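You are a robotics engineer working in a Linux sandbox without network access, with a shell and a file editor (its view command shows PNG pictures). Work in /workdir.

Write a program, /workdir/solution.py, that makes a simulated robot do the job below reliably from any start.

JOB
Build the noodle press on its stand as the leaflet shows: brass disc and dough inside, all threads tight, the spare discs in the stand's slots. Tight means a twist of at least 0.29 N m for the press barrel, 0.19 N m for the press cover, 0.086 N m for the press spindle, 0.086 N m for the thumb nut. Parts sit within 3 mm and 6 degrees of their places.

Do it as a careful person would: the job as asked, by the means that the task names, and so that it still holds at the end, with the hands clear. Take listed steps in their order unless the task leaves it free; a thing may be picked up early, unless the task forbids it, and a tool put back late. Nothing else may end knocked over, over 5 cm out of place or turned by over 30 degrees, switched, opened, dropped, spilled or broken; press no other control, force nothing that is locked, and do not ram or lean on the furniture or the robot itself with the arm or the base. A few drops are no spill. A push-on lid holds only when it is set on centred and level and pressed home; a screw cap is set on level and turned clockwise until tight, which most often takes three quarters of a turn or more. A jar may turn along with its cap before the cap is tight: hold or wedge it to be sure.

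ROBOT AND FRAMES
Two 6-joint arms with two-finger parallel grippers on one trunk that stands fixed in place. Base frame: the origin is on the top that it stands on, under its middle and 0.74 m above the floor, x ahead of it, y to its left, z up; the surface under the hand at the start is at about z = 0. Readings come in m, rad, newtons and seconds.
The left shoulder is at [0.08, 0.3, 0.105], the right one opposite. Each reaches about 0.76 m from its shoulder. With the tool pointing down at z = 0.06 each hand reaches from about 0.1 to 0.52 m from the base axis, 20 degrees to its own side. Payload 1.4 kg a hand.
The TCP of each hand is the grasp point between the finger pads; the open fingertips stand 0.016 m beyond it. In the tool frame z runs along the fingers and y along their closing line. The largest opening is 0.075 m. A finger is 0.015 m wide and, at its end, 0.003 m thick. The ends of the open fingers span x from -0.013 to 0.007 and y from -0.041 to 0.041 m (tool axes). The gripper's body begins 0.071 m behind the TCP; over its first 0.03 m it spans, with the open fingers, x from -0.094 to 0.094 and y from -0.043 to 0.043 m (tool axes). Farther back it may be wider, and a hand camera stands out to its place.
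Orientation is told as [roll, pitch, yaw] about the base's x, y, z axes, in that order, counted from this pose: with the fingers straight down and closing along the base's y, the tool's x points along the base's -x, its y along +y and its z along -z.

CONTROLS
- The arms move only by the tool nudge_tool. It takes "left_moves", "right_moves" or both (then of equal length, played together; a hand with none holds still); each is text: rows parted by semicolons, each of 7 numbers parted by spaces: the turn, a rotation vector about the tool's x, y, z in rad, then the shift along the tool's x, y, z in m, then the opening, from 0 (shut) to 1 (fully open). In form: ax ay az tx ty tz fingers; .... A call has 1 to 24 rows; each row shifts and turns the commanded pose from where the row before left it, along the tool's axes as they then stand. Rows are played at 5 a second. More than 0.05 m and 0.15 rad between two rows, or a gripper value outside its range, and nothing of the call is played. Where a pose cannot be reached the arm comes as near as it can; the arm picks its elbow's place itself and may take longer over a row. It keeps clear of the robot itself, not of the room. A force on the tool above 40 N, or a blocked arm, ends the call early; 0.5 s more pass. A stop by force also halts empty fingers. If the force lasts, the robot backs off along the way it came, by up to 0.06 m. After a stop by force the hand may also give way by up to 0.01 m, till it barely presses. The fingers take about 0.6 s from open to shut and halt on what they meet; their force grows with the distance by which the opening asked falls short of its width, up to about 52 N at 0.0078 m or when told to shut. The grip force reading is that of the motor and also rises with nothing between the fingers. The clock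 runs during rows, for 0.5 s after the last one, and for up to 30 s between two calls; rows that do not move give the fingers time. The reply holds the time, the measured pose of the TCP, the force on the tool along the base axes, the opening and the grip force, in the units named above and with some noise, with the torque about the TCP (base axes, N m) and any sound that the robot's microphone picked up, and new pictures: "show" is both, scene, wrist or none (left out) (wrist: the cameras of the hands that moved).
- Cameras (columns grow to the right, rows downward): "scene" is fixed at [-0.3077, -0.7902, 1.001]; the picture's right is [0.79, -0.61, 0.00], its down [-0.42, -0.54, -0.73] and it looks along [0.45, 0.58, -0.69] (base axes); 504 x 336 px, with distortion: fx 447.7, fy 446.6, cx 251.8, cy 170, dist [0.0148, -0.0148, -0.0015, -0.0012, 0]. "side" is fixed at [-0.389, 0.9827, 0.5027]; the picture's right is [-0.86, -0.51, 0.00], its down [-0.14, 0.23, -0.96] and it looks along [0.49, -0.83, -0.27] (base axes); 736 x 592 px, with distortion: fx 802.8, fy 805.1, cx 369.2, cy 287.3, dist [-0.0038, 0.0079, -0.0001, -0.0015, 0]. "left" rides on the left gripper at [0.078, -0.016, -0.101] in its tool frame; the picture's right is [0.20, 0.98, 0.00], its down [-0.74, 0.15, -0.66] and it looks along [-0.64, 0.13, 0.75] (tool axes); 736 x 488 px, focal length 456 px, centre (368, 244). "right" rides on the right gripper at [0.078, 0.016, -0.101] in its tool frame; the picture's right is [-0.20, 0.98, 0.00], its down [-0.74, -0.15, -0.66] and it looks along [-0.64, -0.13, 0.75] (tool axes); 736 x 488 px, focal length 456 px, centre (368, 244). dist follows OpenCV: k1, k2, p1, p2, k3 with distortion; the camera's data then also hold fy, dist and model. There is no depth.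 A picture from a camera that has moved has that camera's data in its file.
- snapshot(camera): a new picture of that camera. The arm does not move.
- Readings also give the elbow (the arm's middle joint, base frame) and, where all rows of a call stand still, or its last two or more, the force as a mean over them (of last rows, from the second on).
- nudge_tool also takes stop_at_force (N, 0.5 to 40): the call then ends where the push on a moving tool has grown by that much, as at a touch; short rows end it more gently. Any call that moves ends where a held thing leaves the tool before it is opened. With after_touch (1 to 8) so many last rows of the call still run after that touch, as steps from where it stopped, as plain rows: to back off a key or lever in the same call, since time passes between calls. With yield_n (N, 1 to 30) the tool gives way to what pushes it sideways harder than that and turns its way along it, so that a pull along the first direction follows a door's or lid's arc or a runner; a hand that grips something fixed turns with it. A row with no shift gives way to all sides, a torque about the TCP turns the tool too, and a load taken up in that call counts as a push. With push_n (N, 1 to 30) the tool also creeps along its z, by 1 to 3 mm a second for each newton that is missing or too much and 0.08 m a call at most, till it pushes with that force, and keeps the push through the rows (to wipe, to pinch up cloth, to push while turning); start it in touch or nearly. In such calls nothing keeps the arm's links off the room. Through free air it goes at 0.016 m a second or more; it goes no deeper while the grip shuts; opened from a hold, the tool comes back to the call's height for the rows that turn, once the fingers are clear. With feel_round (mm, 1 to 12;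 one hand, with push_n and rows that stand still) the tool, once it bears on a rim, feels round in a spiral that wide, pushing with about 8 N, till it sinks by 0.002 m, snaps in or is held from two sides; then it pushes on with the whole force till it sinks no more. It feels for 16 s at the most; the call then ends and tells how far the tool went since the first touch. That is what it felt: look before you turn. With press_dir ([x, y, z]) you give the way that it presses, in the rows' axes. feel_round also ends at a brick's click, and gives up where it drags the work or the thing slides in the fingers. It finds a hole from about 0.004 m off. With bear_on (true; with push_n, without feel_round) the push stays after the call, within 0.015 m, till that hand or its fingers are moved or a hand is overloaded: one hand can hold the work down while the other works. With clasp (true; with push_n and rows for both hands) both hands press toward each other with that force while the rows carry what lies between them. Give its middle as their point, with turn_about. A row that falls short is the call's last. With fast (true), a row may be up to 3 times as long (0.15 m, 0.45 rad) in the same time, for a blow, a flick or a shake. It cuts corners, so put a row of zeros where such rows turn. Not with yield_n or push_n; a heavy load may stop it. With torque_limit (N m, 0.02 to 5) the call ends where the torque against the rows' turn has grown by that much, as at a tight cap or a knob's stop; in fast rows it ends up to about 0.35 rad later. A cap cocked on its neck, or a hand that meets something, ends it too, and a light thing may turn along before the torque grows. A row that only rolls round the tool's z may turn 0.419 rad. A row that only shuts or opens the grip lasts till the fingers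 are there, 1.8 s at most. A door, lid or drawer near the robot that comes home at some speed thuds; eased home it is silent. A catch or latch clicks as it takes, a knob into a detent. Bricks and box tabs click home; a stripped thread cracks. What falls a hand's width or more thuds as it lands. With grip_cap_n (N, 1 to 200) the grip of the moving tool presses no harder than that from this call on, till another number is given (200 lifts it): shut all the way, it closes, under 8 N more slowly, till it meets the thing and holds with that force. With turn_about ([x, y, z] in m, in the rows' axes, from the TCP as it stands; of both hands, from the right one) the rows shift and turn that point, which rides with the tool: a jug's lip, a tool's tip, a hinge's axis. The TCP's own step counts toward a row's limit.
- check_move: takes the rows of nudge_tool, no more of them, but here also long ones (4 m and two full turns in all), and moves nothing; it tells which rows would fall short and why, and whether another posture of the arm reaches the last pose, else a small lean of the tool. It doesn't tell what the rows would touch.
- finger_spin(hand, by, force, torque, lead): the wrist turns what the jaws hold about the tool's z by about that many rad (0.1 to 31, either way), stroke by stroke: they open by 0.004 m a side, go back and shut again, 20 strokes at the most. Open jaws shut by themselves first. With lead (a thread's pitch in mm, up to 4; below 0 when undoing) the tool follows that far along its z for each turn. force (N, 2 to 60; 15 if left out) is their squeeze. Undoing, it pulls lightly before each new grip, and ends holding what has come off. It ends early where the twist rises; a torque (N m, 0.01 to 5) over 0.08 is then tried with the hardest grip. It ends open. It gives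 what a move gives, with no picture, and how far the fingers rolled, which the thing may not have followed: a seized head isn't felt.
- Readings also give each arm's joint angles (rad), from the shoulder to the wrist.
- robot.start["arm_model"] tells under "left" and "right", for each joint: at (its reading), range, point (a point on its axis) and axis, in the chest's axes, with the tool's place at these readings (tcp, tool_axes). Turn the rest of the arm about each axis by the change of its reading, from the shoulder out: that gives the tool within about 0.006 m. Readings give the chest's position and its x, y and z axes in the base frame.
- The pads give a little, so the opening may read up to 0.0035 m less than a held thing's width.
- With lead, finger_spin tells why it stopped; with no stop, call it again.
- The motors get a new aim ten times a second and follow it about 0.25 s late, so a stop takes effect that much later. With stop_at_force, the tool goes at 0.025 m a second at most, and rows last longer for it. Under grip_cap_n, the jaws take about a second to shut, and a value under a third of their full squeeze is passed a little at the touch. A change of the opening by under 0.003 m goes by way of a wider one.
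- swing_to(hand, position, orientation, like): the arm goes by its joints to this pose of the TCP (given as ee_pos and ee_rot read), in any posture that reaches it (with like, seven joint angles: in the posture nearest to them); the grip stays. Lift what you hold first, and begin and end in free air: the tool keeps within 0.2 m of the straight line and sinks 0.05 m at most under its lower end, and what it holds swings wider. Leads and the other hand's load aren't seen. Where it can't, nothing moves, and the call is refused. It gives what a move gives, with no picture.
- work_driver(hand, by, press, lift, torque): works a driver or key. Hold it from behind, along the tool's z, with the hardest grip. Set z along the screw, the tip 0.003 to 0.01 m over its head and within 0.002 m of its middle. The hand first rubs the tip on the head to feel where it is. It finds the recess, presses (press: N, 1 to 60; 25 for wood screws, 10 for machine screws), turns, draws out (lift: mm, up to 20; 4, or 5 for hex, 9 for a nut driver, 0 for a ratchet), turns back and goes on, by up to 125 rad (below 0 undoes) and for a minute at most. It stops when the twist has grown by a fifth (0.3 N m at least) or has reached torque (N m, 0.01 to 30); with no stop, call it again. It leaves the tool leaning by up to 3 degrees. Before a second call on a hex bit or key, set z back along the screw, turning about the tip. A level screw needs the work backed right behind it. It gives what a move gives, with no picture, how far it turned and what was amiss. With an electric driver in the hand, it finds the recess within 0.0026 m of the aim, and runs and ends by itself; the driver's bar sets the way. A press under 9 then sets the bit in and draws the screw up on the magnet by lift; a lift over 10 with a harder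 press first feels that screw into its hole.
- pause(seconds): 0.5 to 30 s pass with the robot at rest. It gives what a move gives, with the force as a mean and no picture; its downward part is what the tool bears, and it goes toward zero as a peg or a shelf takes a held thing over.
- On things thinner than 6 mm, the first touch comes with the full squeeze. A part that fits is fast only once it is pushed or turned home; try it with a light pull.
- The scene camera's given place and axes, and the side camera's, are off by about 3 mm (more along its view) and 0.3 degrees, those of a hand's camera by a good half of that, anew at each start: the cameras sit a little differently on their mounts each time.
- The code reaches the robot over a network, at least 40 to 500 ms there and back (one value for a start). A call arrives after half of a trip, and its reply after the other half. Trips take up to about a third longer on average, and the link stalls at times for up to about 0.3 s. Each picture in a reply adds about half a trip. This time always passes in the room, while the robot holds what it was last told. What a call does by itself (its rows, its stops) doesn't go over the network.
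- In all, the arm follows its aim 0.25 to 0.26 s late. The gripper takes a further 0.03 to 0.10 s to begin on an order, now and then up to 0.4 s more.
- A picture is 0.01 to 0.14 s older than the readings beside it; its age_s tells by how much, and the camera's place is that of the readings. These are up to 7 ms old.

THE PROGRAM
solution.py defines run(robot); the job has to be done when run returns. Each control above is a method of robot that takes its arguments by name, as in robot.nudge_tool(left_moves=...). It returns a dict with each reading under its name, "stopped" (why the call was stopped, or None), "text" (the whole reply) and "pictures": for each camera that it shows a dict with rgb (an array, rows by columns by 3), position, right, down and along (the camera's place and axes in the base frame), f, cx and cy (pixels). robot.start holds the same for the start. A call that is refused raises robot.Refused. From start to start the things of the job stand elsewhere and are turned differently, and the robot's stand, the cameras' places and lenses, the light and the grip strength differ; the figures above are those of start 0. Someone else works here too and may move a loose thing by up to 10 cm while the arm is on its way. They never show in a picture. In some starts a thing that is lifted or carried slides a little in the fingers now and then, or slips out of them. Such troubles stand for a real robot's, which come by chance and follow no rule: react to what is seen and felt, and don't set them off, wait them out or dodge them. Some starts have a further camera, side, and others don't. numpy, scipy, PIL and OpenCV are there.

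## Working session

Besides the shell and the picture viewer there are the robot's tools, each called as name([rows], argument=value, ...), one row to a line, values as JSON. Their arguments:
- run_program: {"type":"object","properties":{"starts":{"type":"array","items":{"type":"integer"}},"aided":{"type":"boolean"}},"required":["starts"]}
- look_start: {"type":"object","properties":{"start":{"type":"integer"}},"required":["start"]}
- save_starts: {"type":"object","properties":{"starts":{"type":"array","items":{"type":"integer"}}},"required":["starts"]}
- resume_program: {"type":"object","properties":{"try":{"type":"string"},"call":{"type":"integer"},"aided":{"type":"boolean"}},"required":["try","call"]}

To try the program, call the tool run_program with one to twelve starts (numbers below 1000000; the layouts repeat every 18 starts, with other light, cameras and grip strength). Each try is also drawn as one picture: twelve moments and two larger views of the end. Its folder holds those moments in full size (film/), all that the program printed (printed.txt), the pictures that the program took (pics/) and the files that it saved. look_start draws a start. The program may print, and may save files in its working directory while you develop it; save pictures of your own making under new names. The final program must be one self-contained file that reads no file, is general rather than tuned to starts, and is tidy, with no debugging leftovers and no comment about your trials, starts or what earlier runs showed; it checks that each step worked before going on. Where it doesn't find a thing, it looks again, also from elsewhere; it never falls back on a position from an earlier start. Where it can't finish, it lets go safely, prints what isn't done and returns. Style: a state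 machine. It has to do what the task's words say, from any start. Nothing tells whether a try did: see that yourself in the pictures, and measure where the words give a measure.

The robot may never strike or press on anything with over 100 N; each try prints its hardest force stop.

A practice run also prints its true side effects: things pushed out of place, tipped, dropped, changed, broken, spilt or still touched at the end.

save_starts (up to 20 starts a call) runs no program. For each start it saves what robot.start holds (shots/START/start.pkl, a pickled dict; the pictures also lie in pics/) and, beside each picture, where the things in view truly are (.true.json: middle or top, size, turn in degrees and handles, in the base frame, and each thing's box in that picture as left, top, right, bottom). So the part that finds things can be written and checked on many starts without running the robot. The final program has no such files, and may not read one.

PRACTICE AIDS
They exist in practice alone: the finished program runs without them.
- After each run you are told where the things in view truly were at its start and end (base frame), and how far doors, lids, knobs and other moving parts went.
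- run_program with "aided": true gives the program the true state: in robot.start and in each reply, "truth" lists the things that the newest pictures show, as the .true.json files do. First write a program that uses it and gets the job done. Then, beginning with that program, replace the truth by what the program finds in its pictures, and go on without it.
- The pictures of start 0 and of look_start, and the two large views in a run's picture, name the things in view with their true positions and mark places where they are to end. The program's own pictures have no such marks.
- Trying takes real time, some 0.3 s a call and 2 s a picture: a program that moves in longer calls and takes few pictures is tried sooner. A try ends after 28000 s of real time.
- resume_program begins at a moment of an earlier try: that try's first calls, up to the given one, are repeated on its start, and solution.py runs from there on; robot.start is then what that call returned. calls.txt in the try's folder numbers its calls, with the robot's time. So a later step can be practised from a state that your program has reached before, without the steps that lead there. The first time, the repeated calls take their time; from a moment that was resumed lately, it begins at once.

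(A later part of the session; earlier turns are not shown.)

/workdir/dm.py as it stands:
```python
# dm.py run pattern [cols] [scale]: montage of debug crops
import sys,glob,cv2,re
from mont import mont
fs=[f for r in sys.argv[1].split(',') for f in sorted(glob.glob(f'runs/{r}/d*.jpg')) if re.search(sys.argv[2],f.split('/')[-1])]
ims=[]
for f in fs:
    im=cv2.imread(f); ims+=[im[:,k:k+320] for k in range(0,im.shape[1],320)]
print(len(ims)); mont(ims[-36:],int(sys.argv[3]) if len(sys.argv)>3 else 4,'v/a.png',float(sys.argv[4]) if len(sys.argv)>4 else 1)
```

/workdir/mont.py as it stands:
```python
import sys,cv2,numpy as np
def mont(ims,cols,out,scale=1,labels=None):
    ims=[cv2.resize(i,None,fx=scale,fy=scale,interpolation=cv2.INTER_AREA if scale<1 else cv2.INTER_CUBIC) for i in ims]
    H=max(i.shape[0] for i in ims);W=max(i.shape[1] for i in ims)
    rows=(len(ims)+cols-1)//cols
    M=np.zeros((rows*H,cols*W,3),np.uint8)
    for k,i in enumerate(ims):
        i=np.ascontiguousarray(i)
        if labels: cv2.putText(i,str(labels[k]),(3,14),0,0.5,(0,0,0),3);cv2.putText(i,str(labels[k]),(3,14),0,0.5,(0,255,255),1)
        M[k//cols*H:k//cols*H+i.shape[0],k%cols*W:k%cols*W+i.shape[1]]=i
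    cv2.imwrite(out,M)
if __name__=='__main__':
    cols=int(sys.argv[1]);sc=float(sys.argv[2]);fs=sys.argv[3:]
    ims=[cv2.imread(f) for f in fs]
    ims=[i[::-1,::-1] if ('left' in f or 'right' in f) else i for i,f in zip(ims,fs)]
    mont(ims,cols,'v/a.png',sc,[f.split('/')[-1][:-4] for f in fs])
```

run_program(starts=[19,47,31,34], aided=true)

```text
start 19: the program ran to its end; ended at 650 s after 384 calls; force stops 0; side effects: wj sev dough broken; picture: runs/020_start19/film.png
truly, at the start (base frame, m): six-sided ring middle [0.268, 0.303, 0.02], turned -175.0 degrees; brass disc middle [0.35, 0.215, 0.021], turned -90.0 degrees; steel disc middle [0.251, 0.02, 0.035], turned -180.0 degrees; copper disc middle [0.251, 0.08, 0.035], turned 180.0 degrees; black disc middle [0.251, 0.05, 0.035], turned 180.0 degrees; dough roll middle [0.422, 0.393, 0.028], turned -56.0 degrees; piston middle [0.154, 0.2, 0.012], turned -20.0 degrees; cross handle middle [0.295, -0.205, 0.025], turned 0.0 degrees; press barrel middle [0.287, 0.378, 0.043], turned -86.0 degrees; press cover middle [0.153, -0.073, 0.013], turned 166.0 degrees; press spindle middle [0.425, -0.205, 0.064], turned -90.0 degrees; thumb nut middle [0.273, -0.043, 0.022], turned 153.0 degrees; egg pakoda middle [0.368, 0.521, 0.025], turned 160.0 degrees; egg pakoda middle [0.444, 0.521, 0.025], turned -60.0 degrees; bamboo parts board middle [0.34, 0.05, 0.02], turned -90.0 degrees; red chutney pot middle [0.528, 0.521, 0.026], turned -90.0 degrees
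truly, at the end (base frame, m): six-sided ring middle [0.38, 0.075, 0.046], turned 86.0 degrees; brass disc middle [0.38, 0.074, 0.042], turned -169.0 degrees; steel disc middle [0.251, 0.02, 0.035], turned 180.0 degrees; copper disc middle [0.251, 0.08, 0.035], turned 180.0 degrees; black disc middle [0.251, 0.05, 0.035], turned -180.0 degrees; dough roll middle [0.412, 0.392, 0.028], turned -57.0 degrees; piston middle [0.154, 0.2, 0.012], turned -20.0 degrees; cross handle middle [0.295, -0.205, 0.025], turned 0.0 degrees; press barrel middle [0.38, 0.075, 0.085], turned 16.0 degrees; press cover middle [0.153, -0.073, 0.013], turned 166.0 degrees; press spindle middle [0.425, -0.205, 0.064], turned -90.0 degrees; thumb nut middle [0.273, -0.043, 0.022], turned 153.0 degrees; press stand middle [0.38, 0.03, 0.031], turned -90.0 degrees; bamboo parts board middle [0.34, 0.05, 0.02], turned -90.0 degrees; noodle press leaflet middle [0.59, 0.072, 0.133], turned -89.0 degrees
Setback in pick: the six-sided ring isn't where it was
Setback in screw: no clear way for the left arm
Setback in pick: stopped in row 4 (left hand): the held thing left the tool; the commanded pose is now the measured one
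Setback in pick: stopped in row 4 (left hand): the held thing left the tool; the commanded pose is now the measured one
Setback in pick: stopped in row 4 (left hand): the held thing left the tool; the commanded pose is now the measured one
Setback in pick: stopped in row 4 (left hand): the held thing left the tool; the commanded pose is now the measured one
Setback in pick: stopped in row 4 (left hand): the held thing left the tool; the commanded pose is now the measured one
tre'][:2])-job.room.stand[:2,3])>0.03: raise RuntimeError('LOST')
                                                                                        ^^^^^^^^^^^^^^^^^^^^^^^^^^
RuntimeError: LOST

start 47: the program ran to its end; ended at 499 s after 373 calls; force stops 0; side effects: none; picture: runs/020_start47/film.png
truly, at the start (base frame, m): six-sided ring middle [0.162, -0.003, 0.008], turned -85.0 degrees; brass disc middle [0.35, 0.115, 0.021], turned -90.0 degrees; steel disc middle [0.251, -0.08, 0.035], turned -180.0 degrees; copper disc middle [0.251, -0.02, 0.035], turned -180.0 degrees; black disc middle [0.251, -0.05, 0.035], turned -180.0 degrees; dough roll middle [0.186, 0.143, 0.028], turned -178.0 degrees; piston middle [0.22, 0.225, 0.024], turned -143.0 degrees; cross handle middle [0.295, -0.305, 0.025], turned 0.0 degrees; press barrel middle [0.331, 0.189, 0.055], turned 23.0 degrees; press cover middle [0.161, -0.082, 0.013], turned 160.0 degrees; press spindle middle [0.425, -0.305, 0.064], turned -90.0 degrees; thumb nut middle [0.238, -0.166, 0.022], turned 49.0 degrees; egg pakoda middle [0.368, 0.421, 0.025], turned 160.0 degrees; egg pakoda middle [0.444, 0.421, 0.025], turned -60.0 degrees; red chutney pot middle [0.528, 0.421, 0.026], turned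 -90.0 degrees; platter middle [0.45, 0.46, 0.006], turned -90.0 degrees
truly, at the end (base frame, m): six-sided ring middle [0.38, -0.025, 0.046], turned -147.0 degrees; brass disc middle [0.38, -0.024, 0.042], turned -133.0 degrees; steel disc middle [0.251, -0.08, 0.035], turned 180.0 degrees; copper disc middle [0.251, -0.02, 0.035], turned 180.0 degrees; black disc middle [0.251, -0.05, 0.035], turned -180.0 degrees; dough roll middle [0.186, 0.143, 0.028], turned -178.0 degrees; piston middle [0.22, 0.225, 0.024], turned -143.0 degrees; cross handle middle [0.295, -0.305, 0.025], turned 0.0 degrees; press barrel middle [0.38, -0.025, 0.089], turned 98.0 degrees; press cover middle [0.161, -0.082, 0.013], turned 160.0 degrees; press spindle middle [0.425, -0.305, 0.064], turned -90.0 degrees; thumb nut middle [0.238, -0.166, 0.022], turned 49.0 degrees; egg pakoda middle [0.368, 0.421, 0.025], turned 160.0 degrees; egg pakoda middle [0.444, 0.421, 0.025], turned -60.0 degrees; egg pakoda middle [0.368, 0.499, 0.025], turned 90.0 degrees; platter middle [0.45, 0.46, 0.006], turned -90.0 degrees
Setback in screw: no clear way for the left arm
Setback in screw: no clear way for the left arm
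Setback in screw: no clear way for the left arm
Setback in screw: no clear way for the left arm
Setback in screw: no clear way for the left arm
Setback in screw: no clear way for the left arm
Not done: press barrel, dough roll, piston, press cover, press spindle, cross handle, thumb nut, steel disc, copper disc, black disc

start 31: the program ran to its end; ended at 568 s after 325 calls; force stops 0; side effects: wj sev dough broken; picture: runs/020_start31/film.png
truly, at the start (base frame, m): six-sided ring middle [0.335, 0.144, 0.02], turned -41.0 degrees; brass disc middle [0.35, 0.065, 0.021], turned -90.0 degrees; steel disc middle [0.251, -0.13, 0.035], turned 180.0 degrees; copper disc middle [0.251, -0.07, 0.035], turned 180.0 degrees; black disc middle [0.251, -0.1, 0.035], turned 180.0 degrees; dough roll middle [0.231, -0.03, 0.04], turned 37.0 degrees; piston middle [0.227, 0.151, 0.024], turned -64.0 degrees; cross handle middle [0.295, -0.355, 0.025], turned 0.0 degrees; press barrel middle [0.155, 0.08, 0.043], turned -75.0 degrees; press cover middle [0.413, -0.298, 0.025], turned 10.0 degrees; press spindle middle [0.425, -0.355, 0.064], turned -90.0 degrees; thumb nut middle [0.433, -0.416, 0.01], turned -61.0 degrees; egg pakoda middle [0.368, 0.371, 0.025], turned 160.0 degrees; egg pakoda middle [0.444, 0.371, 0.025], turned -60.0 degrees; platter middle [0.45, 0.41, 0.006], turned -90.0 degrees; red chutney pot middle [0.528, 0.371, 0.026], turned -90.0 degrees
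truly, at the end (base frame, m): six-sided ring middle [0.38, -0.075, 0.046], turned -93.0 degrees; brass disc middle [0.38, -0.075, 0.042], turned -108.0 degrees; steel disc middle [0.251, -0.13, 0.035], turned -180.0 degrees; copper disc middle [0.251, -0.07, 0.035], turned -180.0 degrees; black disc middle [0.251, -0.1, 0.035], turned -180.0 degrees; dough roll middle [0.373, -0.071, 0.141], turned 63.0 degrees; piston middle [0.227, 0.151, 0.024], turned -64.0 degrees; cross handle middle [0.295, -0.355, 0.025], turned 0.0 degrees; press barrel middle [0.38, -0.075, 0.085], turned 92.0 degrees; press cover middle [0.413, -0.298, 0.025], turned 10.0 degrees; press spindle middle [0.425, -0.355, 0.064], turned -90.0 degrees; thumb nut middle [0.433, -0.416, 0.01], turned -61.0 degrees; egg pakoda middle [0.368, 0.371, 0.025], turned 160.0 degrees; egg pakoda middle [0.444, 0.371, 0.025], turned -60.0 degrees; egg pakoda middle [0.368, 0.449, 0.025], turned 90.0 degrees; press stand middle [0.38, -0.12, 0.031], turned -90.0 degrees
Setback in pick: stopped in row 4 (left hand): the held thing left the tool; the commanded pose is now the measured one
Setback in pick: stopped in row 4 (right hand): the held thing left the tool; the commanded pose is now the measured one
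Setback in pick: stopped in row 4 (right hand): the held thing left the tool; the commanded pose is now the measured one
Setback in pick: stopped in row 4 (right hand): the held thing left the tool; the commanded pose is now the measured one
Setback in aim: a pose is out of reach
Setback in set_down: the dough roll isn't where it was
Not done: dough roll, piston, press cover, press spindle, cross handle, thumb nut, steel disc, copper disc, black disc

start 34: the program ran to its end; ended at 1083 s after 601 calls; force stops 0; side effects: wj sev bar is still touched; picture: runs/020_start34/film.png
truly, at the start (base frame, m): six-sided ring middle [0.253, -0.227, 0.02], turned -47.0 degrees; brass disc middle [0.35, 0.065, 0.021], turned -90.0 degrees; steel disc middle [0.251, -0.13, 0.035], turned -180.0 degrees; copper disc middle [0.251, -0.07, 0.035], turned -180.0 degrees; black disc middle [0.251, -0.1, 0.035], turned -180.0 degrees; dough roll middle [0.449, 0.037, 0.04], turned 120.0 degrees; piston middle [0.166, 0.13, 0.012], turned -61.0 degrees; cross handle middle [0.295, -0.355, 0.025], turned 0.0 degrees; press barrel middle [0.433, 0.117, 0.055], turned -134.0 degrees; press cover middle [0.155, -0.09, 0.013], turned -95.0 degrees; press spindle middle [0.425, -0.355, 0.064], turned -90.0 degrees; thumb nut middle [0.458, -0.293, 0.022], turned -110.0 degrees; egg pakoda middle [0.368, 0.371, 0.025], turned 160.0 degrees; egg pakoda middle [0.444, 0.371, 0.025], turned -60.0 degrees; platter middle [0.45, 0.41, 0.006], turned -90.0 degrees; red chutney pot middle [0.528, 0.371, 0.026], turned -90.0 degrees
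truly, at the end (base frame, m): six-sided ring middle [0.383, -0.077, 0.046], turned -35.0 degrees; brass disc middle [0.383, -0.077, 0.042], turned -115.0 degrees; steel disc middle [0.251, -0.13, 0.035], turned 180.0 degrees; copper disc middle [0.251, -0.07, 0.035], turned 180.0 degrees; black disc middle [0.251, -0.1, 0.035], turned 180.0 degrees; dough roll middle [0.382, -0.075, 0.071], turned 118.0 degrees; piston middle [0.383, -0.077, 0.11], turned -116.0 degrees; cross handle middle [0.31, -0.296, 0.191], turned 0.0 degrees; press barrel middle [0.383, -0.077, 0.085], turned 48.0 degrees; press cover middle [0.383, -0.077, 0.13], turned 85.0 degrees; press spindle middle [0.383, -0.077, 0.174], turned -150.0 degrees; thumb nut middle [0.458, -0.293, 0.022], turned -110.0 degrees; egg pakoda middle [0.368, 0.371, 0.025], turned 160.0 degrees; egg pakoda middle [0.444, 0.371, 0.025], turned -60.0 degrees; egg pakoda middle [0.368, 0.449, 0.025], turned 90.0 degrees; press stand middle [0.382, -0.122, 0.031], turned -91.0 degrees
Setback in carry: no place to bring the cross handle to
Setback in carry: no place to bring the cross handle to
Setback in carry: no place to bring the cross handle to
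Setback in carry: no place to bring the cross handle to
Setback in carry: no place to bring the cross handle to
Setback in carry: no place to bring the cross handle to
Not done: cross handle, thumb nut, steel disc, copper disc, black disc
```

```bash
cd /workdir && grep -v " cal " runs/020_start19/log.txt | cut -c1-190 | grep -v "stroke [0-9]* False" | awk '!/TRUTH/ || NR%1==0' | sed -n 1,60p
```

```text
   0     0 == wake None real 0
  10    11 board [0.34 0.05] 0.20
  10    11 == choose_step None real 18
  10    11 == find six-sided ring real 18
  84   106 find press barrel 0.48 (array([285.18, 378.02,  42.62]), np.float64(179.83485874228606))
  84   106 find six-sided ring 0.44 (array([266.06, 303.02,  20.07]), np.float64(0.7343795070358907))
  84   106 find press cover 0.46 (array([150.39, -73.2 ,  12.08]), np.float64(0.28821372856807714))
  84   106 find dough roll 0.51 (array([419.66, 392.39,  29.07]), np.float64(1.430541146608259))
  84   106 find piston 0.48 (array([151.81, 200.06,  11.25]), np.float64(1.1700909195526528))
  84   106 find thumb nut 0.55 (array([270.03, -43.01,  22.11]), np.float64(1.4219516344155652))
  84   106 == pick six-sided ring real 174
  84   106 grasp left grip 9 pitch 36.27 total 1.63 take 0.77 min 0.70 0.78 relays 0
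  89   138   !! MOVED six-sided ring [0.268, 0.303, 0.02] [0.323, 0.291, 0.02] -175.00 0
  90   138 refit six-sided ring 0.08 267 [ 1.14  0.41  1.17 -3.56 -2.56  3.9 ]
  90   138 SETBACK the six-sided ring isn't where it was
  90   138 == recover six-sided ring real 201
  91   140 == find six-sided ring real 204
 100   152 find six-sided ring 0.42 (array([321.31, 290.83,  19.63]), np.float64(0.24003340336918105))
 100   152 == pick six-sided ring real 218
 100   152 grasp left grip 6 pitch 14.85 total 1.46 take 0.52 min 0.44 0.78 relays 0
 104   159 refit six-sided ring 0.59 277 [ 0.09  0.11  0.21 -0.46 -0.7  -0.13]
 106   163 refit six-sided ring 0.53 276 [ 0.2   0.96  0.07 -0.05  0.21  0.13]
 106   163 at grip [-2.15  0.99 -1.8   0.17  0.08  0.2 ]
 107   166 at grip [ 0.84 -0.98 -1.48  0.17  0.46 -0.05]
 108   168 width 55.80 26.10
 109   170   !! MOVED six-sided ring [0.323, 0.291, 0.02] [0.323, 0.291, 0.052] -175.00 0
 110   170 in hand 0.51 235 [-0.24  0.36  0.16 -0.08 -0.3  -0.18] width 55.80
 110   170 == carry six-sided ring real 241
 110   170 delivery 1.76 relayed inf
 112   174 == aim six-sided ring real 247
 115   178 in hand 0.50 233 [ 0.01  0.03 -0.01 -0.31  0.13 -0.16] width 55.80
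 118   181 in hand 0.60 200 [ 0.61 -0.15 -0.72  0.2   0.47 -0.09] width 55.80
 118   181   parent 0.48 316 [ 0.2  -0.03  0.22 -0.04 -0.24 -0.01]
 118   181   parent 0.51 516 [ 0.91  0.04  0.02  0.03 -0.19 -0.15]
 118   181   sight 0.47 420 [ 0.15 -0.49 -0.77 -0.15  0.12 -0.07] off [-0.87  1.34  3.15] [ 1.03 -0.81]
 121   186 in hand 0.58 233 [-0.39  0.08  0.41 -0.01 -0.24  0.05] width 55.80
 121   186   parent 0.53 362 [ 0.02 -0.23  0.16 -0.09 -0.13  0.01]
 121   186   parent 0.51 534 [ 0.86  0.    0.22  0.06 -0.17 -0.16]
 121   186   sight 0.52 500 [ 0.03  0.1  -0.32  0.15  0.19 -0.11] off [ 0.6   0.28 10.48] [-0.01 -0.08]
 121   186 == insert six-sided ring real 269
 123   192 lowered -2.60 [-0.11  0.81  2.61] lag [-0.22 -1.86 -0.39 -6.56 -2.22  1.4 ]
 123   192   TRUTH ed ring [380  76  41  57] yaw 150 tilt 0
 126   197 == check six-sided ring real 288
 128   197 locate six-sided ring 0.48 460 [0.21 1.23 0.23] [0.   0.13] yaw 0.13 [0.48 0.48 0.48 0.24 0.21]
 128   197   TRUTH ed ring [380  76  38  54] yaw 150 tilt 0 s stand [380  30  12  49] yaw -90 tilt 0
 128   197 == choose_step six-sided ring real 290
 128   197 == find brass disc real 290
 128   197 == pick brass disc real 290
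 128   197 grasp left grip 3 pitch 15.00 total 1.18 take 0.44 min 0.40 0.74 relays 0
 134   206 refit brass disc 0.72 116 [-0.05  0.32  0.34  0.18 -0.23 -0.02]
 136   209 refit brass disc 0.71 116 [-0.09  0.17  0.1  -0.08  0.03 -0.1 ]
 136   209 at grip [ 0.44 -0.86 -1.76 -0.21  0.37  0.  ]
 137   212 at grip [-2.4  -0.3  -0.32 -0.02  0.55 -0.05]
 138   215 width 45.50 13.30
 139   217   !! MOVED brass disc [0.35, 0.215, 0.021] [0.35, 0.215, 0.055] -90.00 0
 140   217 in hand 0.76 89 [-0.03 -1.09  0.07 -0.08  0.27  0.07] width 45.50
 140   217 == carry brass disc real 312
 140   217 delivery 1.02 relayed inf
 142   221 == aim brass disc real 316
 145   224 in hand 0.70 89 [ 0.07 -0.04  0.03  0.28 -0.17 -0.  ] width 45.50
```

```bash
cd /workdir && grep -v " cal " runs/020_start19/log.txt | cut -c1-190 | sed -n '/== pick dough/,$p' | head -40
```

```text
 296   506 == pick dough roll real 809
 296   506 grasp left grip 9 pitch 31.26 total 0.76 take 0.27 min 0.09 0.46 relays 0
 302   516 refit dough roll 0.74 69 [ 0.94  2.13 -1.29 -0.62  0.7  -0.44]
 304   520 refit dough roll 0.65 84 [ 0.14 -1.48 -0.06 -0.41  1.1  -1.98]
 304   520 at grip [-4.72  2.67 -2.18  0.74 -1.39  2.74]
 305   523 at grip [-0.82  1.76  0.09  0.34 -0.36  1.11]
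 306   526   !! stopped in row 4 (left hand): the held thing left the tool; the commanded pose is now the measured one
 306   526 SETBACK stopped in row 4 (left hand): the held thing left the tool; the commanded pose is now the measured one
 306   526 == recover dough roll real 827
 307   528 == find dough roll real 829
 307   528 == pick dough roll real 829
 307   528 grasp left grip 9 pitch 29.31 total 0.77 take 0.28 min 0.14 0.46 relays 0
 311   531 refit dough roll 0.76 68 [-5.49  0.71  0.18  0.56 -0.83  0.73]
 313   534 refit dough roll 0.63 84 [-1.1   0.03 -0.07 -0.41  0.84  2.02]
 313   534 at grip [ 0.09 -0.43 -4.74  0.15 -0.35 -2.07]
 314   538 at grip [-0.06 -1.58  1.42 -0.32  0.44 -0.13]
 315   540   !! stopped in row 4 (left hand): the held thing left the tool; the commanded pose is now the measured one
 315   540 SETBACK stopped in row 4 (left hand): the held thing left the tool; the commanded pose is now the measured one
 315   540 == recover dough roll real 842
 317   544 == find dough roll real 845
 317   544 == pick dough roll real 845
 317   544 grasp left grip 9 pitch 29.31 total 0.76 take 0.27 min 0.11 0.46 relays 0
 321   547 refit dough roll 0.72 72 [ 0.68 -0.35  0.37  0.17 -0.46 -0.59]
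 323   550 refit dough roll 0.63 84 [-0.64  0.31 -0.06 -0.27  0.74  1.64]
 323   550 at grip [-0.65  1.06 -1.44  0.32 -0.61 -1.5 ]
 324   553 at grip [ 0.19 -0.89 -1.05 -0.24  0.33 -0.08]
 325   556   !! stopped in row 4 (left hand): the held thing left the tool; the commanded pose is now the measured one
 325   556 SETBACK stopped in row 4 (left hand): the held thing left the tool; the commanded pose is now the measured one
 325   556 == recover dough roll real 857
 327   560 == find dough roll real 861
 327   560 == pick dough roll real 861
 327   560 grasp left grip 9 pitch 29.03 total 0.76 take 0.26 min 0.12 0.46 relays 0
 331   563 refit dough roll 0.73 71 [ 0.69  0.74 -0.09  0.24 -0.61 -0.59]
 333   566 refit dough roll 0.67 84 [-0.45 -1.35  0.13 -0.2   0.41  1.57]
 333   566 at grip [-1.92  3.94 -2.37  0.14  0.03 -1.1 ]
 334   569 at grip [-0.29 -2.48 -0.72 -0.06  0.35 -0.04]
 335   572   !! stopped in row 4 (left hand): the held thing left the tool; the commanded pose is now the measured one
 335   572 SETBACK stopped in row 4 (left hand): the held thing left the tool; the commanded pose is now the measured one
 335   572 == recover dough roll real 873
 337   576 == find dough roll real 876
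```

```bash
cd /workdir && grep -v " cal " runs/020_start34/log.txt | cut -c1-200 | sed -n '/== pick dough/,$p' | grep -v "parent\|== find\|== choose"| head -190
```

```text
 245   407 == pick dough roll real 662
 245   407 grasp right grip 9 pitch 30.02 total 0.79 take 0.29 min 0.13 0.47 relays 0
 251   416 refit dough roll 0.69 69 [ 0.04 -0.4   0.53 -0.14  0.64  0.23]
 253   420 refit dough roll 0.57 84 [ 0.1   0.22 -0.22 -0.4   0.9  -0.34]
 253   420 at grip [-3.16 -0.94 -3.23  0.1  -0.1   0.91]
 254   423 at grip [-2.74  1.64  1.42 -0.19  0.73  0.45]
 255   426 width 33.30 2.50
 256   428   !! MOVED dough roll [0.448, 0.038, 0.04] [0.447, 0.038, 0.068] 120.00 1
 257   428 in hand 0.60 70 [-0.79  1.5   0.34 -1.04  1.74 -0.52] width 33.30
 257   428 == carry dough roll real 685
 257   428 delivery 0.58 relayed inf
 259   432 == aim dough roll real 689
 262   435 in hand 0.76 71 [ 0.2   0.2  -0.23  0.56  0.34  0.16] width 33.30
 265   438 in hand 0.76 70 [-0.25  0.01  0.05  0.27  0.87  0.6 ] width 33.30
 265   438   sight 0.41 165 [-2.15  1.01  0.51  0.29 -0.88 -0.51] off [-0.29 -0.93 90.68] [0.02 0.02]
 268   442 in hand 0.78 70 [-0.2  -0.04  0.06  0.17  0.5   0.5 ] width 33.30
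 268   442   sight 0.40 166 [ 0.24  2.14 -0.08  1.52 -3.4   0.39] off [ 2.41  0.07 88.79] [-2.12 -1.18]
 271   446 in hand 0.79 70 [ 0.01  0.04 -0.01  0.2  -0.    0.1 ] width 33.30
 271   446   sight 0.42 165 [-2.25  0.67  1.14  0.26 -0.6   0.19] off [-2.55  0.44 90.2 ] [2.71 1.33]
 274   450 in hand 0.78 70 [-0.02 -0.02  0.03  0.04  0.08  0.3 ] width 33.30
 274   450   sight 0.43 164 [-2.77  1.36  1.05  0.24 -0.32  0.12] off [-0.67 -1.34 89.32] [ 0.18 -0.12]
 274   450 == insert dough roll real 719
 276   456 lowered 76.00 [ 3.55 -0.98 75.63] lag [  4.59  -8.18   7.72 -18.75  -8.31  -8.41]
 276   456   TRUTH gh roll [381 -75 118 176] yaw 118 tilt 3
 278   463 lowered 49.00 [ 3.49 -0.51 50.17] lag [  4.02  -1.55   3.41 -13.96  -8.51  -6.5 ]
 278   463   TRUTH gh roll [381 -75  93 150] yaw 118 tilt 3
 281   468 == check dough roll real 751
 285   470 locate dough roll 0.26 31 [ 0.43  0.21 21.65] [-0.07 -0.19] yaw 0.07 [0.12 0.26 0.2  0.14 0.13]
 285   470   TRUTH gh roll [382 -76  43  99] yaw 119 tilt 0 s stand [ 382 -123   12   49] yaw -91 tilt 0
 285   470 == pick piston real 757
 285   470 grasp right grip 9 pitch 30.59 total 0.66 take 0.33 min 0.19 0.33 relays 0
 291   480 refit piston 0.51 191 [-1.12 -1.28  1.8   0.56 -0.17  0.04]
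 293   483 refit piston 0.54 167 [-0.38 -0.76 -0.39 -2.2   0.8   0.21]
 293   483 at grip [-4.9  -3.19 -0.27  1.83  0.09  0.3 ]
 294   486 at grip [ 0.54 -1.78 -1.81 -0.44  0.57  0.39]
 295   489 width 12.00 18.70
 296   491   !! MOVED piston [0.166, 0.131, 0.012] [0.167, 0.132, 0.044] -63.00 0
 297   491 in hand 0.56 132 [-0.78 -0.88  0.31 -0.36  0.77 -0.03] width 12.00
 297   491 == carry piston real 779
 297   491 delivery 0.50 relayed inf
 299   495 == aim piston real 784
 302   499 in hand 0.51 133 [-0.07  0.05  0.27  0.34  0.04 -0.34] width 12.00
 305   502 in hand 0.55 133 [-0.01  0.05 -0.01  0.31 -0.25 -0.25] width 12.00
 305   502   sight 0.32 324 [ 1.32  0.13 -1.1  -0.82 -1.9   0.46] off [ 1.19 -3.08 89.66] [-2.21  0.88]
 308   506 in hand 0.55 133 [ 0.01 -0.1  -0.01 -0.4   0.18  0.03] width 12.00
 308   506   sight 0.31 323 [-0.31  0.44 -0.61 -1.61 -1.12  0.11] off [-1.04  0.56 88.68] [1.08 0.8 ]
 311   510 in hand 0.50 133 [ 0.04 -0.03 -0.07 -0.1   0.   -0.13] width 12.00
 311   510   sight 0.31 323 [ 0.46  1.34 -0.73 -0.65 -2.6   0.21] off [ 0.15  0.46 90.75] [-1.72 -1.19]
 311   510 == insert piston real 806
 313   516 lowered 76.00 [ 1.39  0.28 83.73] lag [  4.31   8.24  12.49  -6.84 -12.92  -8.68]
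 313   516   TRUTH piston [381 -74 126 152] yaw -109 tilt 3
 315   522 lowered 63.00 [ 3.47  1.74 83.03] lag [  3.19  28.6   26.87 -10.7   -8.41  -7.03]
 315   522   TRUTH piston [383 -73 126 152] yaw -109 tilt 3
 318   527 == check piston real 838
 322   529 locate piston 0.20 140 [-0.58  0.64 57.17] [ 1.77 -0.31] yaw 0.04 [0.2  0.14 0.1  0.16 0.19]
 322   529   TRUTH piston [383 -78  99 122] yaw -115 tilt 0 s stand [ 382 -123   12   49] yaw -91 tilt 0
 322   529 == pick press cover real 843
 322   529 grasp right grip 8 pitch 21.64 total 1.44 take 1.10 min 1.05 0.32 relays 0
 328   539 refit press cover 0.46 311 [ 0.17 -0.4   0.3   0.65 -0.33  0.6 ]
 330   542 refit press cover 0.40 297 [-0.54 -0.69  0.69  0.44 -0.37  1.04]
 330   542 at grip [-0.72 -2.35 -0.23 -1.02  1.03 -0.72]
 331   545 at grip [ 0.28 -0.71  0.16 -0.28  0.51  0.39]
 332   547 width 55.50 39.20
 333   549   !! MOVED press cover [0.155, -0.09, 0.013] [0.156, -0.093, 0.044] -95.00 0
 334   549 in hand 0.44 257 [ 0.03 -0.73  0.07  0.67  0.01  0.42] width 55.50
 334   549 == carry press cover real 864
 334   549 delivery 0.36 relayed inf
 336   553 == aim press cover real 869
 339   558 in hand 0.36 256 [ 0.38  0.15 -0.29 -0.25  1.58  0.56] width 55.50
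 342   560 in hand 0.37 255 [ 0.05 -0.02 -0.04  0.02 -0.01  0.38] width 55.50
 342   560   sight 0.25 557 [-0.78  2.45 -2.01 -1.95  1.01  0.07] off [-2.15  2.14 86.9 ] [1.37 1.88]
 345   565 in hand 0.35 255 [ 0.09 -0.01 -0.12  0.11  0.07  0.36] width 55.50
 345   565   sight 0.30 554 [ 0.38  1.55 -0.66  0.46 -0.81 -0.35] off [-0.   -1.45 90.58] [-1.8  -2.22]
 348   569 in hand 0.39 256 [-0.05  0.    0.08  0.09 -0.03  0.23] width 55.50
 348   569   sight 0.28 556 [-0.34  3.01 -2.86  0.69 -0.81  0.05] off [ 0.69  3.   87.07] [ 0.27 -0.66]
 351   573 in hand 0.36 256 [-0.01  0.01  0.02  0.21 -0.    0.19] width 55.50
 351   573   sight 0.32 553 [ 0.49  0.59 -0.66  0.46 -0.76 -0.14] off [-0.14 -1.57 90.89] [-0.1  0.1]
 351   573 == insert press cover real 899
 353   580 lowered 76.00 [ 0.52 -2.22 85.62] lag [  3.34   0.82  14.61 -24.87  -2.67  -6.16]
 353   580   TRUTH s cover [380 -76 128 154] yaw -78 tilt 0
 353   580 == start_thread press cover real 910
 354   584 first turn 90.00 [ 2.57 -1.7  78.8 ] 0.08
 357   589   TRUTH s cover [383 -78 121 147] yaw -167 tilt 0
 357   589 == screw press cover real 929
 359   589 locate press cover 0.35 602 [ 4.24 -2.33 76.53] [-0.22  0.44] yaw 0.69 [0.35 0.3  0.34]
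 359   589 stroke 2.28 right pitch 37.00 130.00
 366   610 stroke 0 False 130.00 T 0.03 w 55.80
 366   610   TRUTH s cover [382 -76 120 147] yaw 62 tilt 1 s stand [ 382 -123   12   49] yaw -91 tilt 0
 370   623 stroke 1 False 130.00 T 0.07 w 55.50
 370   623   TRUTH s cover [383 -77 119 146] yaw -68 tilt 0 s stand [ 382 -123   12   49] yaw -91 tilt 0
 374   636 stroke 2 False 130.00 T 0.09 w 54.60
 374   636   TRUTH s cover [382 -77 118 145] yaw 163 tilt 1 s stand [ 382 -123   12   49] yaw -91 tilt 0
 378   640 locate press cover 0.38 579 [ 2.32  0.61 74.7 ] [-0.12 -0.09] yaw -0.57 [0.38 0.27 0.38]
 381   652 stroke 3 False 130.00 T 0.08 w 55.80
 381   652   TRUTH s cover [382 -76 118 145] yaw 33 tilt 1 s stand [ 382 -123   12   49] yaw -91 tilt 0
 385   665 stroke 4 False 130.00 T 0.06 w 55.20
 385   665   TRUTH s cover [383 -77 117 144] yaw -98 tilt 1 s stand [ 382 -123   12   49] yaw -91 tilt 0
 389   679 stroke 5 False 130.00 T 0.08 w 54.60
 389   679   TRUTH s cover [383 -77 116 143] yaw 132 tilt 0 s stand [ 382 -123   12   49] yaw -91 tilt 0
 393   683 locate press cover 0.37 582 [ 2.52  0.96 72.73] [-0.18 -0.13] yaw -0.63 [0.37 0.27 0.37]
 396   690   !! stopped in row 4 (right hand): the torque grew by the amount asked; the commanded pose is now the measured one
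 396   690 stroke 6 True 21.80 T -0.02 w 55.80
 396   690   TRUTH s cover [382 -77 116 143] yaw 110 tilt 1 s stand [ 382 -123   12   49] yaw -91 tilt 0
 400   693 locate press cover 0.37 575 [ 2.19  1.59 72.58] [-0.06 -0.1 ] yaw -0.38 [0.37 0.31 0.37]
 401   696 == tighten press cover real 1123
 402   698 friction 0.03
 404   701 twist 2 0.11 [2.8, 0.7, 5.1]
 404   701   TRUTH s cover [383 -78 116 142] yaw 109 tilt 0 s stand [ 382 -123   12   49] yaw -91 tilt 0
 405   702 twist 4 0.17 [3.2, 0.8, 7.0]
 405   702   TRUTH s cover [383 -78 116 142] yaw 108 tilt 0 s stand [ 382 -123   12   49] yaw -91 tilt 0
 406   703 twist 6 0.19 [2.0, -1.0, 6.9]
 406   703   TRUTH s cover [383 -78 116 142] yaw 106 tilt 0 s stand [ 382 -123   12   49] yaw -91 tilt 0
 407   704 twist 8 0.24 [1.9, -0.4, 7.1]
 407   704   TRUTH s cover [383 -77 116 142] yaw 104 tilt 0 s stand [ 382 -123   12   49] yaw -91 tilt 0
 408   705 twist 10 0.32 [4.4, 0.9, 9.3]
 408   705   TRUTH s cover [383 -78 116 142] yaw 101 tilt 0 s stand [ 382 -122   12   49] yaw -91 tilt 0
 409   706 twist 12 0.22 [3.2, -0.6, 7.9]
 409   706   TRUTH s cover [383 -77 116 142] yaw 100 tilt 0 s stand [ 382 -122   12   49] yaw -91 tilt 0
 410   707 twist 14 0.27 [2.7, -0.8, 7.6]
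 410   707   TRUTH s cover [383 -77 116 142] yaw 98 tilt 0 s stand [ 382 -122   12   49] yaw -91 tilt 0
 411   708 twist 16 0.29 [3.4, 0.5, 6.0]
 411   708   TRUTH s cover [383 -77 116 142] yaw 96 tilt 0 s stand [ 382 -122   12   49] yaw -91 tilt 0
 412   709 twist 18 0.38 [-0.5, -3.2, 5.5]
 412   709   TRUTH s cover [383 -77 116 142] yaw 94 tilt 0 s stand [ 382 -122   12   49] yaw -91 tilt 0
 413   710 twist 20 0.36 [1.0, -1.7, 6.2]
 413   710   TRUTH s cover [383 -77 116 142] yaw 92 tilt 0 s stand [ 382 -122   12   49] yaw -91 tilt 0
 414   711 twist 22 0.35 [1.4, -1.1, 5.4]
 414   711   TRUTH s cover [383 -77 116 142] yaw 90 tilt 0 s stand [ 382 -122   12   49] yaw -91 tilt 0
 415   712 twist 24 0.41 [2.5, -1.5, 4.0]
 415   712   TRUTH s cover [383 -77 116 142] yaw 88 tilt 0 s stand [ 382 -122   12   49] yaw -91 tilt 0
 416   713 twist 26 0.41 [2.6, -1.1, 5.0]
 416   713   TRUTH s cover [383 -77 116 142] yaw 86 tilt 0 s stand [ 382 -122   12   49] yaw -91 tilt 0
 417   714 twist 28 0.52 [0.6, -3.5, 4.2]
 417   714   TRUTH s cover [383 -77 116 142] yaw 85 tilt 0 s stand [ 382 -123   12   49] yaw -91 tilt 0
 420   719 == check press cover real 1166
 422   719 locate press cover 0.27 592 [ 1.69  0.51 71.97] [ 0.58 -0.52] yaw -0.13 [0.27 0.24 0.12 0.13 0.13]
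 422   719   TRUTH s cover [383 -78 116 142] yaw 85 tilt 0 s stand [ 382 -123   12   49] yaw -91 tilt 0
 422   719 == pick press spindle real 1168
 422   719 grasp right grip 10 pitch 37.00 total 0.38 take 0.35 min 0.16 0.03 relays 0
 428   729 refit press spindle 0.40 276 [-0.59 -0.81 -0.74 -0.16 -0.45 -0.73]
 430   732 refit press spindle 0.40 286 [ 1.7   1.12 -0.64  0.52  0.22  0.78]
 430   732 at grip [-0.2  -0.64 -2.19 -0.21  0.6  -0.1 ]
 431   735 at grip [-0.22  1.11 -0.73  0.09  0.86  0.54]
 432   738 width 23.10 40.20
 433   740   !! MOVED press spindle [0.425, -0.355, 0.064] [0.423, -0.355, 0.111] -90.00 0
 434   740 in hand 0.41 233 [ 0.61  1.29 -1.06  1.54  0.23  1.9 ] width 23.10
 434   740 == carry press spindle real 1190
 434   740 delivery 0.02 relayed inf
 436   745 == aim press spindle real 1195
 439   749 in hand 0.49 232 [ 0.19 -0.39 -0.16  0.67  0.23  1.24] width 23.10
 442   752 in hand 0.47 232 [ 0.16  0.06 -0.13 -0.13  0.08 -0.23] width 23.10
 442   752   sight 0.31 533 [-2.01 -4.72  0.99  0.21 -0.08  0.24] off [-1.06 -5.11 32.53] [-0.49 -0.34]
 445   756 in hand 0.48 233 [-0.14 -0.03  0.15 -0.04  0.04 -0.01] width 23.10
 445   756   sight 0.36 537 [-1.79 -3.77  0.57 -0.86 -0.55  0.08] off [ 0.25  1.32 29.44] [-0.15  1.1 ]
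 448   760 in hand 0.49 232 [ 0.23  0.   -0.25  0.3   0.03  0.47] width 23.10
 448   760   sight 0.34 538 [-1.68 -3.86  0.74 -0.75 -0.6  -0.11] off [-0.16 -1.58 30.27] [0.01 0.02]
 451   764 in hand 0.45 233 [ 0.02  0.08 -0.01 -0.66 -0.01 -0.98] width 23.10
 451   764   sight 0.33 539 [-1.82 -3.32  0.95  0.53 -0.26  0.17] off [-0.42  0.82 30.18] [ 0.28 -1.52]
 451   764 == insert press spindle real 1224
 453   771 lowered 17.00 [ 0.32  6.17 25.02] lag [  0.32   6.06  16.62 -26.3   -6.52  -6.98]
 453   771   TRUTH spindle [379 -71 142 245] yaw -12 tilt 1
 453   771 == start_thread press spindle real 1234
 454   774 first turn 90.00 [ 7.1   0.23 24.92] 0.05
 457   780   TRUTH spindle [383 -78 138 241] yaw -97 tilt 0
 457   780 == screw press spindle real 1252
 459   780 locate press spindle 0.26 558 [ 2.05 -2.87 18.28] [-0.04  0.24] yaw -3.79 [0.26 0.23 0.24]
 459   780 stroke 2.49 left pitch 60.00 120.00
 468   805 stroke 0 False 120.00 T 0.05 w 23.40
 468   805   TRUTH spindle [384 -74 137 241] yaw 142 tilt 1 s stand [ 382 -122   12   49] yaw -91 tilt 0
 472   818 stroke 1 False 120.00 T 0.07 w 23.40
 472   818   TRUTH spindle [383 -76 135 239] yaw 22 tilt 1 s stand [ 382 -122   12   49] yaw -91 tilt 0
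 476   831 stroke 2 False 120.00 T 0.03 w 23.40
 476   831   TRUTH spindle [382 -76 134 238] yaw -98 tilt 1 s stand [ 382 -122   12   49] yaw -91 tilt 0
 480   836 locate press spindle 0.17 576 [-0.12  1.95 14.66] [ 0.13 -1.35] yaw -1.06 [0.17 0.15 0.17]
 483   848 stroke 3 False 120.00 T 0.05 w 23.40
 483   848   TRUTH spindle [382 -76 133 236] yaw 142 tilt 1 s stand [ 382 -122   12   49] yaw -91 tilt 0
 487   862 stroke 4 False 120.00 T 0.08 w 23.40
 487   862   TRUTH spindle [383 -77 131 235] yaw 22 tilt 0 s stand [ 382 -122   12   49] yaw -91 tilt 0
 491   876 stroke 5 False 120.00 T 0.07 w 23.40
 491   876   TRUTH spindle [383 -76 130 233] yaw -98 tilt 1 s stand [ 382 -122   12   49] yaw -91 tilt 0
 495   880 locate press spindle 0.19 582 [ 0.08 -0.73  9.91] [-1.14  0.04] yaw 1.23 [0.17 0.19 0.18]
 498   892 stroke 6 False 120.00 T 0.05 w 23.40
 498   892   TRUTH spindle [383 -75 129 232] yaw 142 tilt 1 s stand [ 382 -122   12   49] yaw -91 tilt 0
 502   905 stroke 7 False 120.00 T 0.08 w 23.40
 502   905   TRUTH spindle [382 -76 127 231] yaw 22 tilt 0 s stand [ 382 -122   12   49] yaw -91 tilt 0
 506   919 stroke 8 False 120.00 T 0.06 w 23.40
 506   919   TRUTH spindle [383 -76 126 229] yaw -99 tilt 1 s stand [ 382 -122   12   49] yaw -91 tilt 0
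 510   924 locate press spindle 0.16 570 [1.71 1.38 6.3 ] [-1.51 -0.95] yaw -0.25 [0.16 0.12 0.15]
 513   937 stroke 9 False 120.00 T 0.06 w 23.40
 513   937   TRUTH spindle [383 -76 125 228] yaw 141 tilt 0 s stand [ 382 -122   12   49] yaw -91 tilt 0
```

```bash
cd /workdir && grep -v " cal " runs/020_start34/log.txt | cut -c1-160 | sed -n '/^ 513/,$p' | grep -v "parent\|== find\|== choose"| head -60; python3 dm.py 020_start34 'sight' 3 0.8
```

```text
 513   937 stroke 9 False 120.00 T 0.06 w 23.40
 513   937   TRUTH spindle [383 -76 125 228] yaw 141 tilt 0 s stand [ 382 -122   12   49] yaw -91 tilt 0
 517   951 stroke 10 False 120.00 T 0.05 w 23.40
 517   951   TRUTH spindle [382 -76 123 227] yaw 22 tilt 0 s stand [ 382 -122   12   49] yaw -91 tilt 0
 521   965 stroke 11 False 120.00 T 0.07 w 23.40
 521   965   TRUTH spindle [383 -76 122 225] yaw -99 tilt 0 s stand [ 382 -122   12   49] yaw -91 tilt 0
 525   969 locate press spindle 0.18 543 [-1.27 -1.55  1.68] [1.72 1.56] yaw 0.06 [0.17 0.18 0.16]
 528   976   !! stopped in row 3 (left hand): the torque grew by the amount asked; the commanded pose is now the measured one
 528   976 stroke 12 True 11.69 T -0.10 w 23.40
 528   976   TRUTH spindle [383 -76 122 225] yaw -111 tilt 0 s stand [ 382 -122   12   49] yaw -91 tilt 0
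 532   978 locate press spindle 0.18 550 [-1.91 -1.45  2.67] [3.27 1.44] yaw 0.90 [0.18 0.14 0.15]
 533   981 == tighten press spindle real 1512
 534   983 friction 0.08
 536   986 twist 2 0.06 [-0.3, -1.2, 2.8]
 536   986   TRUTH spindle [383 -77 122 225] yaw -112 tilt 0 s stand [ 382 -122   12   49] yaw -91 tilt 0
 537   987 twist 4 0.06 [0.1, -1.3, 4.2]
 537   987   TRUTH spindle [383 -77 122 225] yaw -114 tilt 0 s stand [ 382 -122   12   49] yaw -91 tilt 0
 538   988 twist 6 0.05 [0.7, -1.5, 3.4]
 538   988   TRUTH spindle [383 -77 122 225] yaw -116 tilt 0 s stand [ 382 -122   12   49] yaw -91 tilt 0
 539   989 twist 8 0.10 [-0.9, 0.1, 2.1]
 539   989   TRUTH spindle [383 -77 122 225] yaw -119 tilt 0 s stand [ 382 -122   12   49] yaw -91 tilt 0
 540   990 twist 10 0.08 [0.4, -0.5, 4.1]
 540   990   TRUTH spindle [383 -77 122 225] yaw -120 tilt 0 s stand [ 382 -122   12   49] yaw -91 tilt 0
 541   991 twist 12 0.09 [0.1, -2.1, 5.2]
 541   991   TRUTH spindle [383 -78 122 225] yaw -123 tilt 0 s stand [ 382 -122   12   49] yaw -91 tilt 0
 542   992 twist 14 0.08 [-0.4, -1.1, 3.5]
 542   992   TRUTH spindle [384 -78 122 225] yaw -124 tilt 0 s stand [ 382 -122   12   49] yaw -91 tilt 0
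 543   993 twist 16 0.04 [0.9, -1.7, 4.6]
 543   993   TRUTH spindle [383 -78 122 225] yaw -127 tilt 0 s stand [ 382 -122   12   49] yaw -91 tilt 0
 544   994 twist 18 0.08 [-0.7, -0.8, 4.5]
 544   994   TRUTH spindle [384 -78 122 225] yaw -129 tilt 0 s stand [ 382 -122   12   49] yaw -91 tilt 0
 545   995 twist 20 0.04 [-0.2, -0.2, 4.3]
 545   995   TRUTH spindle [384 -78 122 225] yaw -131 tilt 0 s stand [ 382 -122   12   49] yaw -91 tilt 0
 546   996 twist 22 0.12 [0.5, -0.9, 5.5]
 546   996   TRUTH spindle [383 -77 122 225] yaw -133 tilt 0 s stand [ 382 -122   12   49] yaw -91 tilt 0
 547   997 twist 24 0.07 [-2.2, 1.5, 0.3]
 547   997   TRUTH spindle [383 -77 122 225] yaw -135 tilt 0 s stand [ 382 -122   12   49] yaw -91 tilt 0
 548   998 twist 26 0.06 [-1.3, 0.9, 1.0]
 548   998   TRUTH spindle [383 -77 122 225] yaw -136 tilt 0 s stand [ 382 -122   12   49] yaw -91 tilt 0
 549  1000 twist 28 0.08 [-1.9, 1.6, 0.8]
 549  1000   TRUTH spindle [383 -77 122 225] yaw -138 tilt 0 s stand [ 382 -122   12   49] yaw -91 tilt 0
 550  1001 twist 30 0.08 [0.5, 0.1, 3.4]
 550  1001   TRUTH spindle [383 -77 122 225] yaw -140 tilt 0 s stand [ 382 -122   12   49] yaw -91 tilt 0
 551  1002 twist 32 0.08 [-3.1, 1.4, 0.2]
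 551  1002   TRUTH spindle [383 -77 122 225] yaw -142 tilt 0 s stand [ 382 -122   12   49] yaw -91 tilt 0
 552  1003 twist 34 0.06 [-2.4, 1.3, 0.5]
 552  1003   TRUTH spindle [383 -77 122 225] yaw -144 tilt 0 s stand [ 382 -122   12   49] yaw -91 tilt 0
 553  1004 twist 36 0.09 [-1.6, 1.6, 0.5]
 553  1004   TRUTH spindle [383 -77 122 225] yaw -146 tilt 0 s stand [ 382 -122   12   49] yaw -91 tilt 0
 554  1005 twist 38 0.09 [-2.3, 1.6, 1.1]
 554  1005   TRUTH spindle [383 -77 121 225] yaw -148 tilt 0 s stand [ 382 -122   12   49] yaw -91 tilt 0
 555  1006 twist 40 0.10 [-2.1, 1.6, 0.2]
 555  1006   TRUTH spindle [383 -77 121 224] yaw -150 tilt 0 s stand [ 382 -122   12   49] yaw -91 tilt 0
 558  1011 == screw press spindle real 1553
 560  1011 locate press spindle 0.21 530 [-1.05 -2.84  4.98] [0.94 1.51] yaw 1.25 [0.17 0.11 0.21]
 560  1011 stroke 2.42 left pitch 60.00 120.00
 567  1024   !! stopped in row 2 (left hand): the torque grew by the amount asked; the commanded pose is now the measured one
 567  1024 stroke 0 True 0.84 T -0.12 w 23.40
 567  1024   TRUTH spindle [383 -76 122 225] yaw -147 tilt 0 s stand [ 382 -122   12   49] yaw -91 tilt 0
 571  1026 locate press spindle 0.19 570 [2.5  0.15 1.49] [-1.79 -0.1 ] yaw 0.73 [0.16 0.19 0.16]
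52
```

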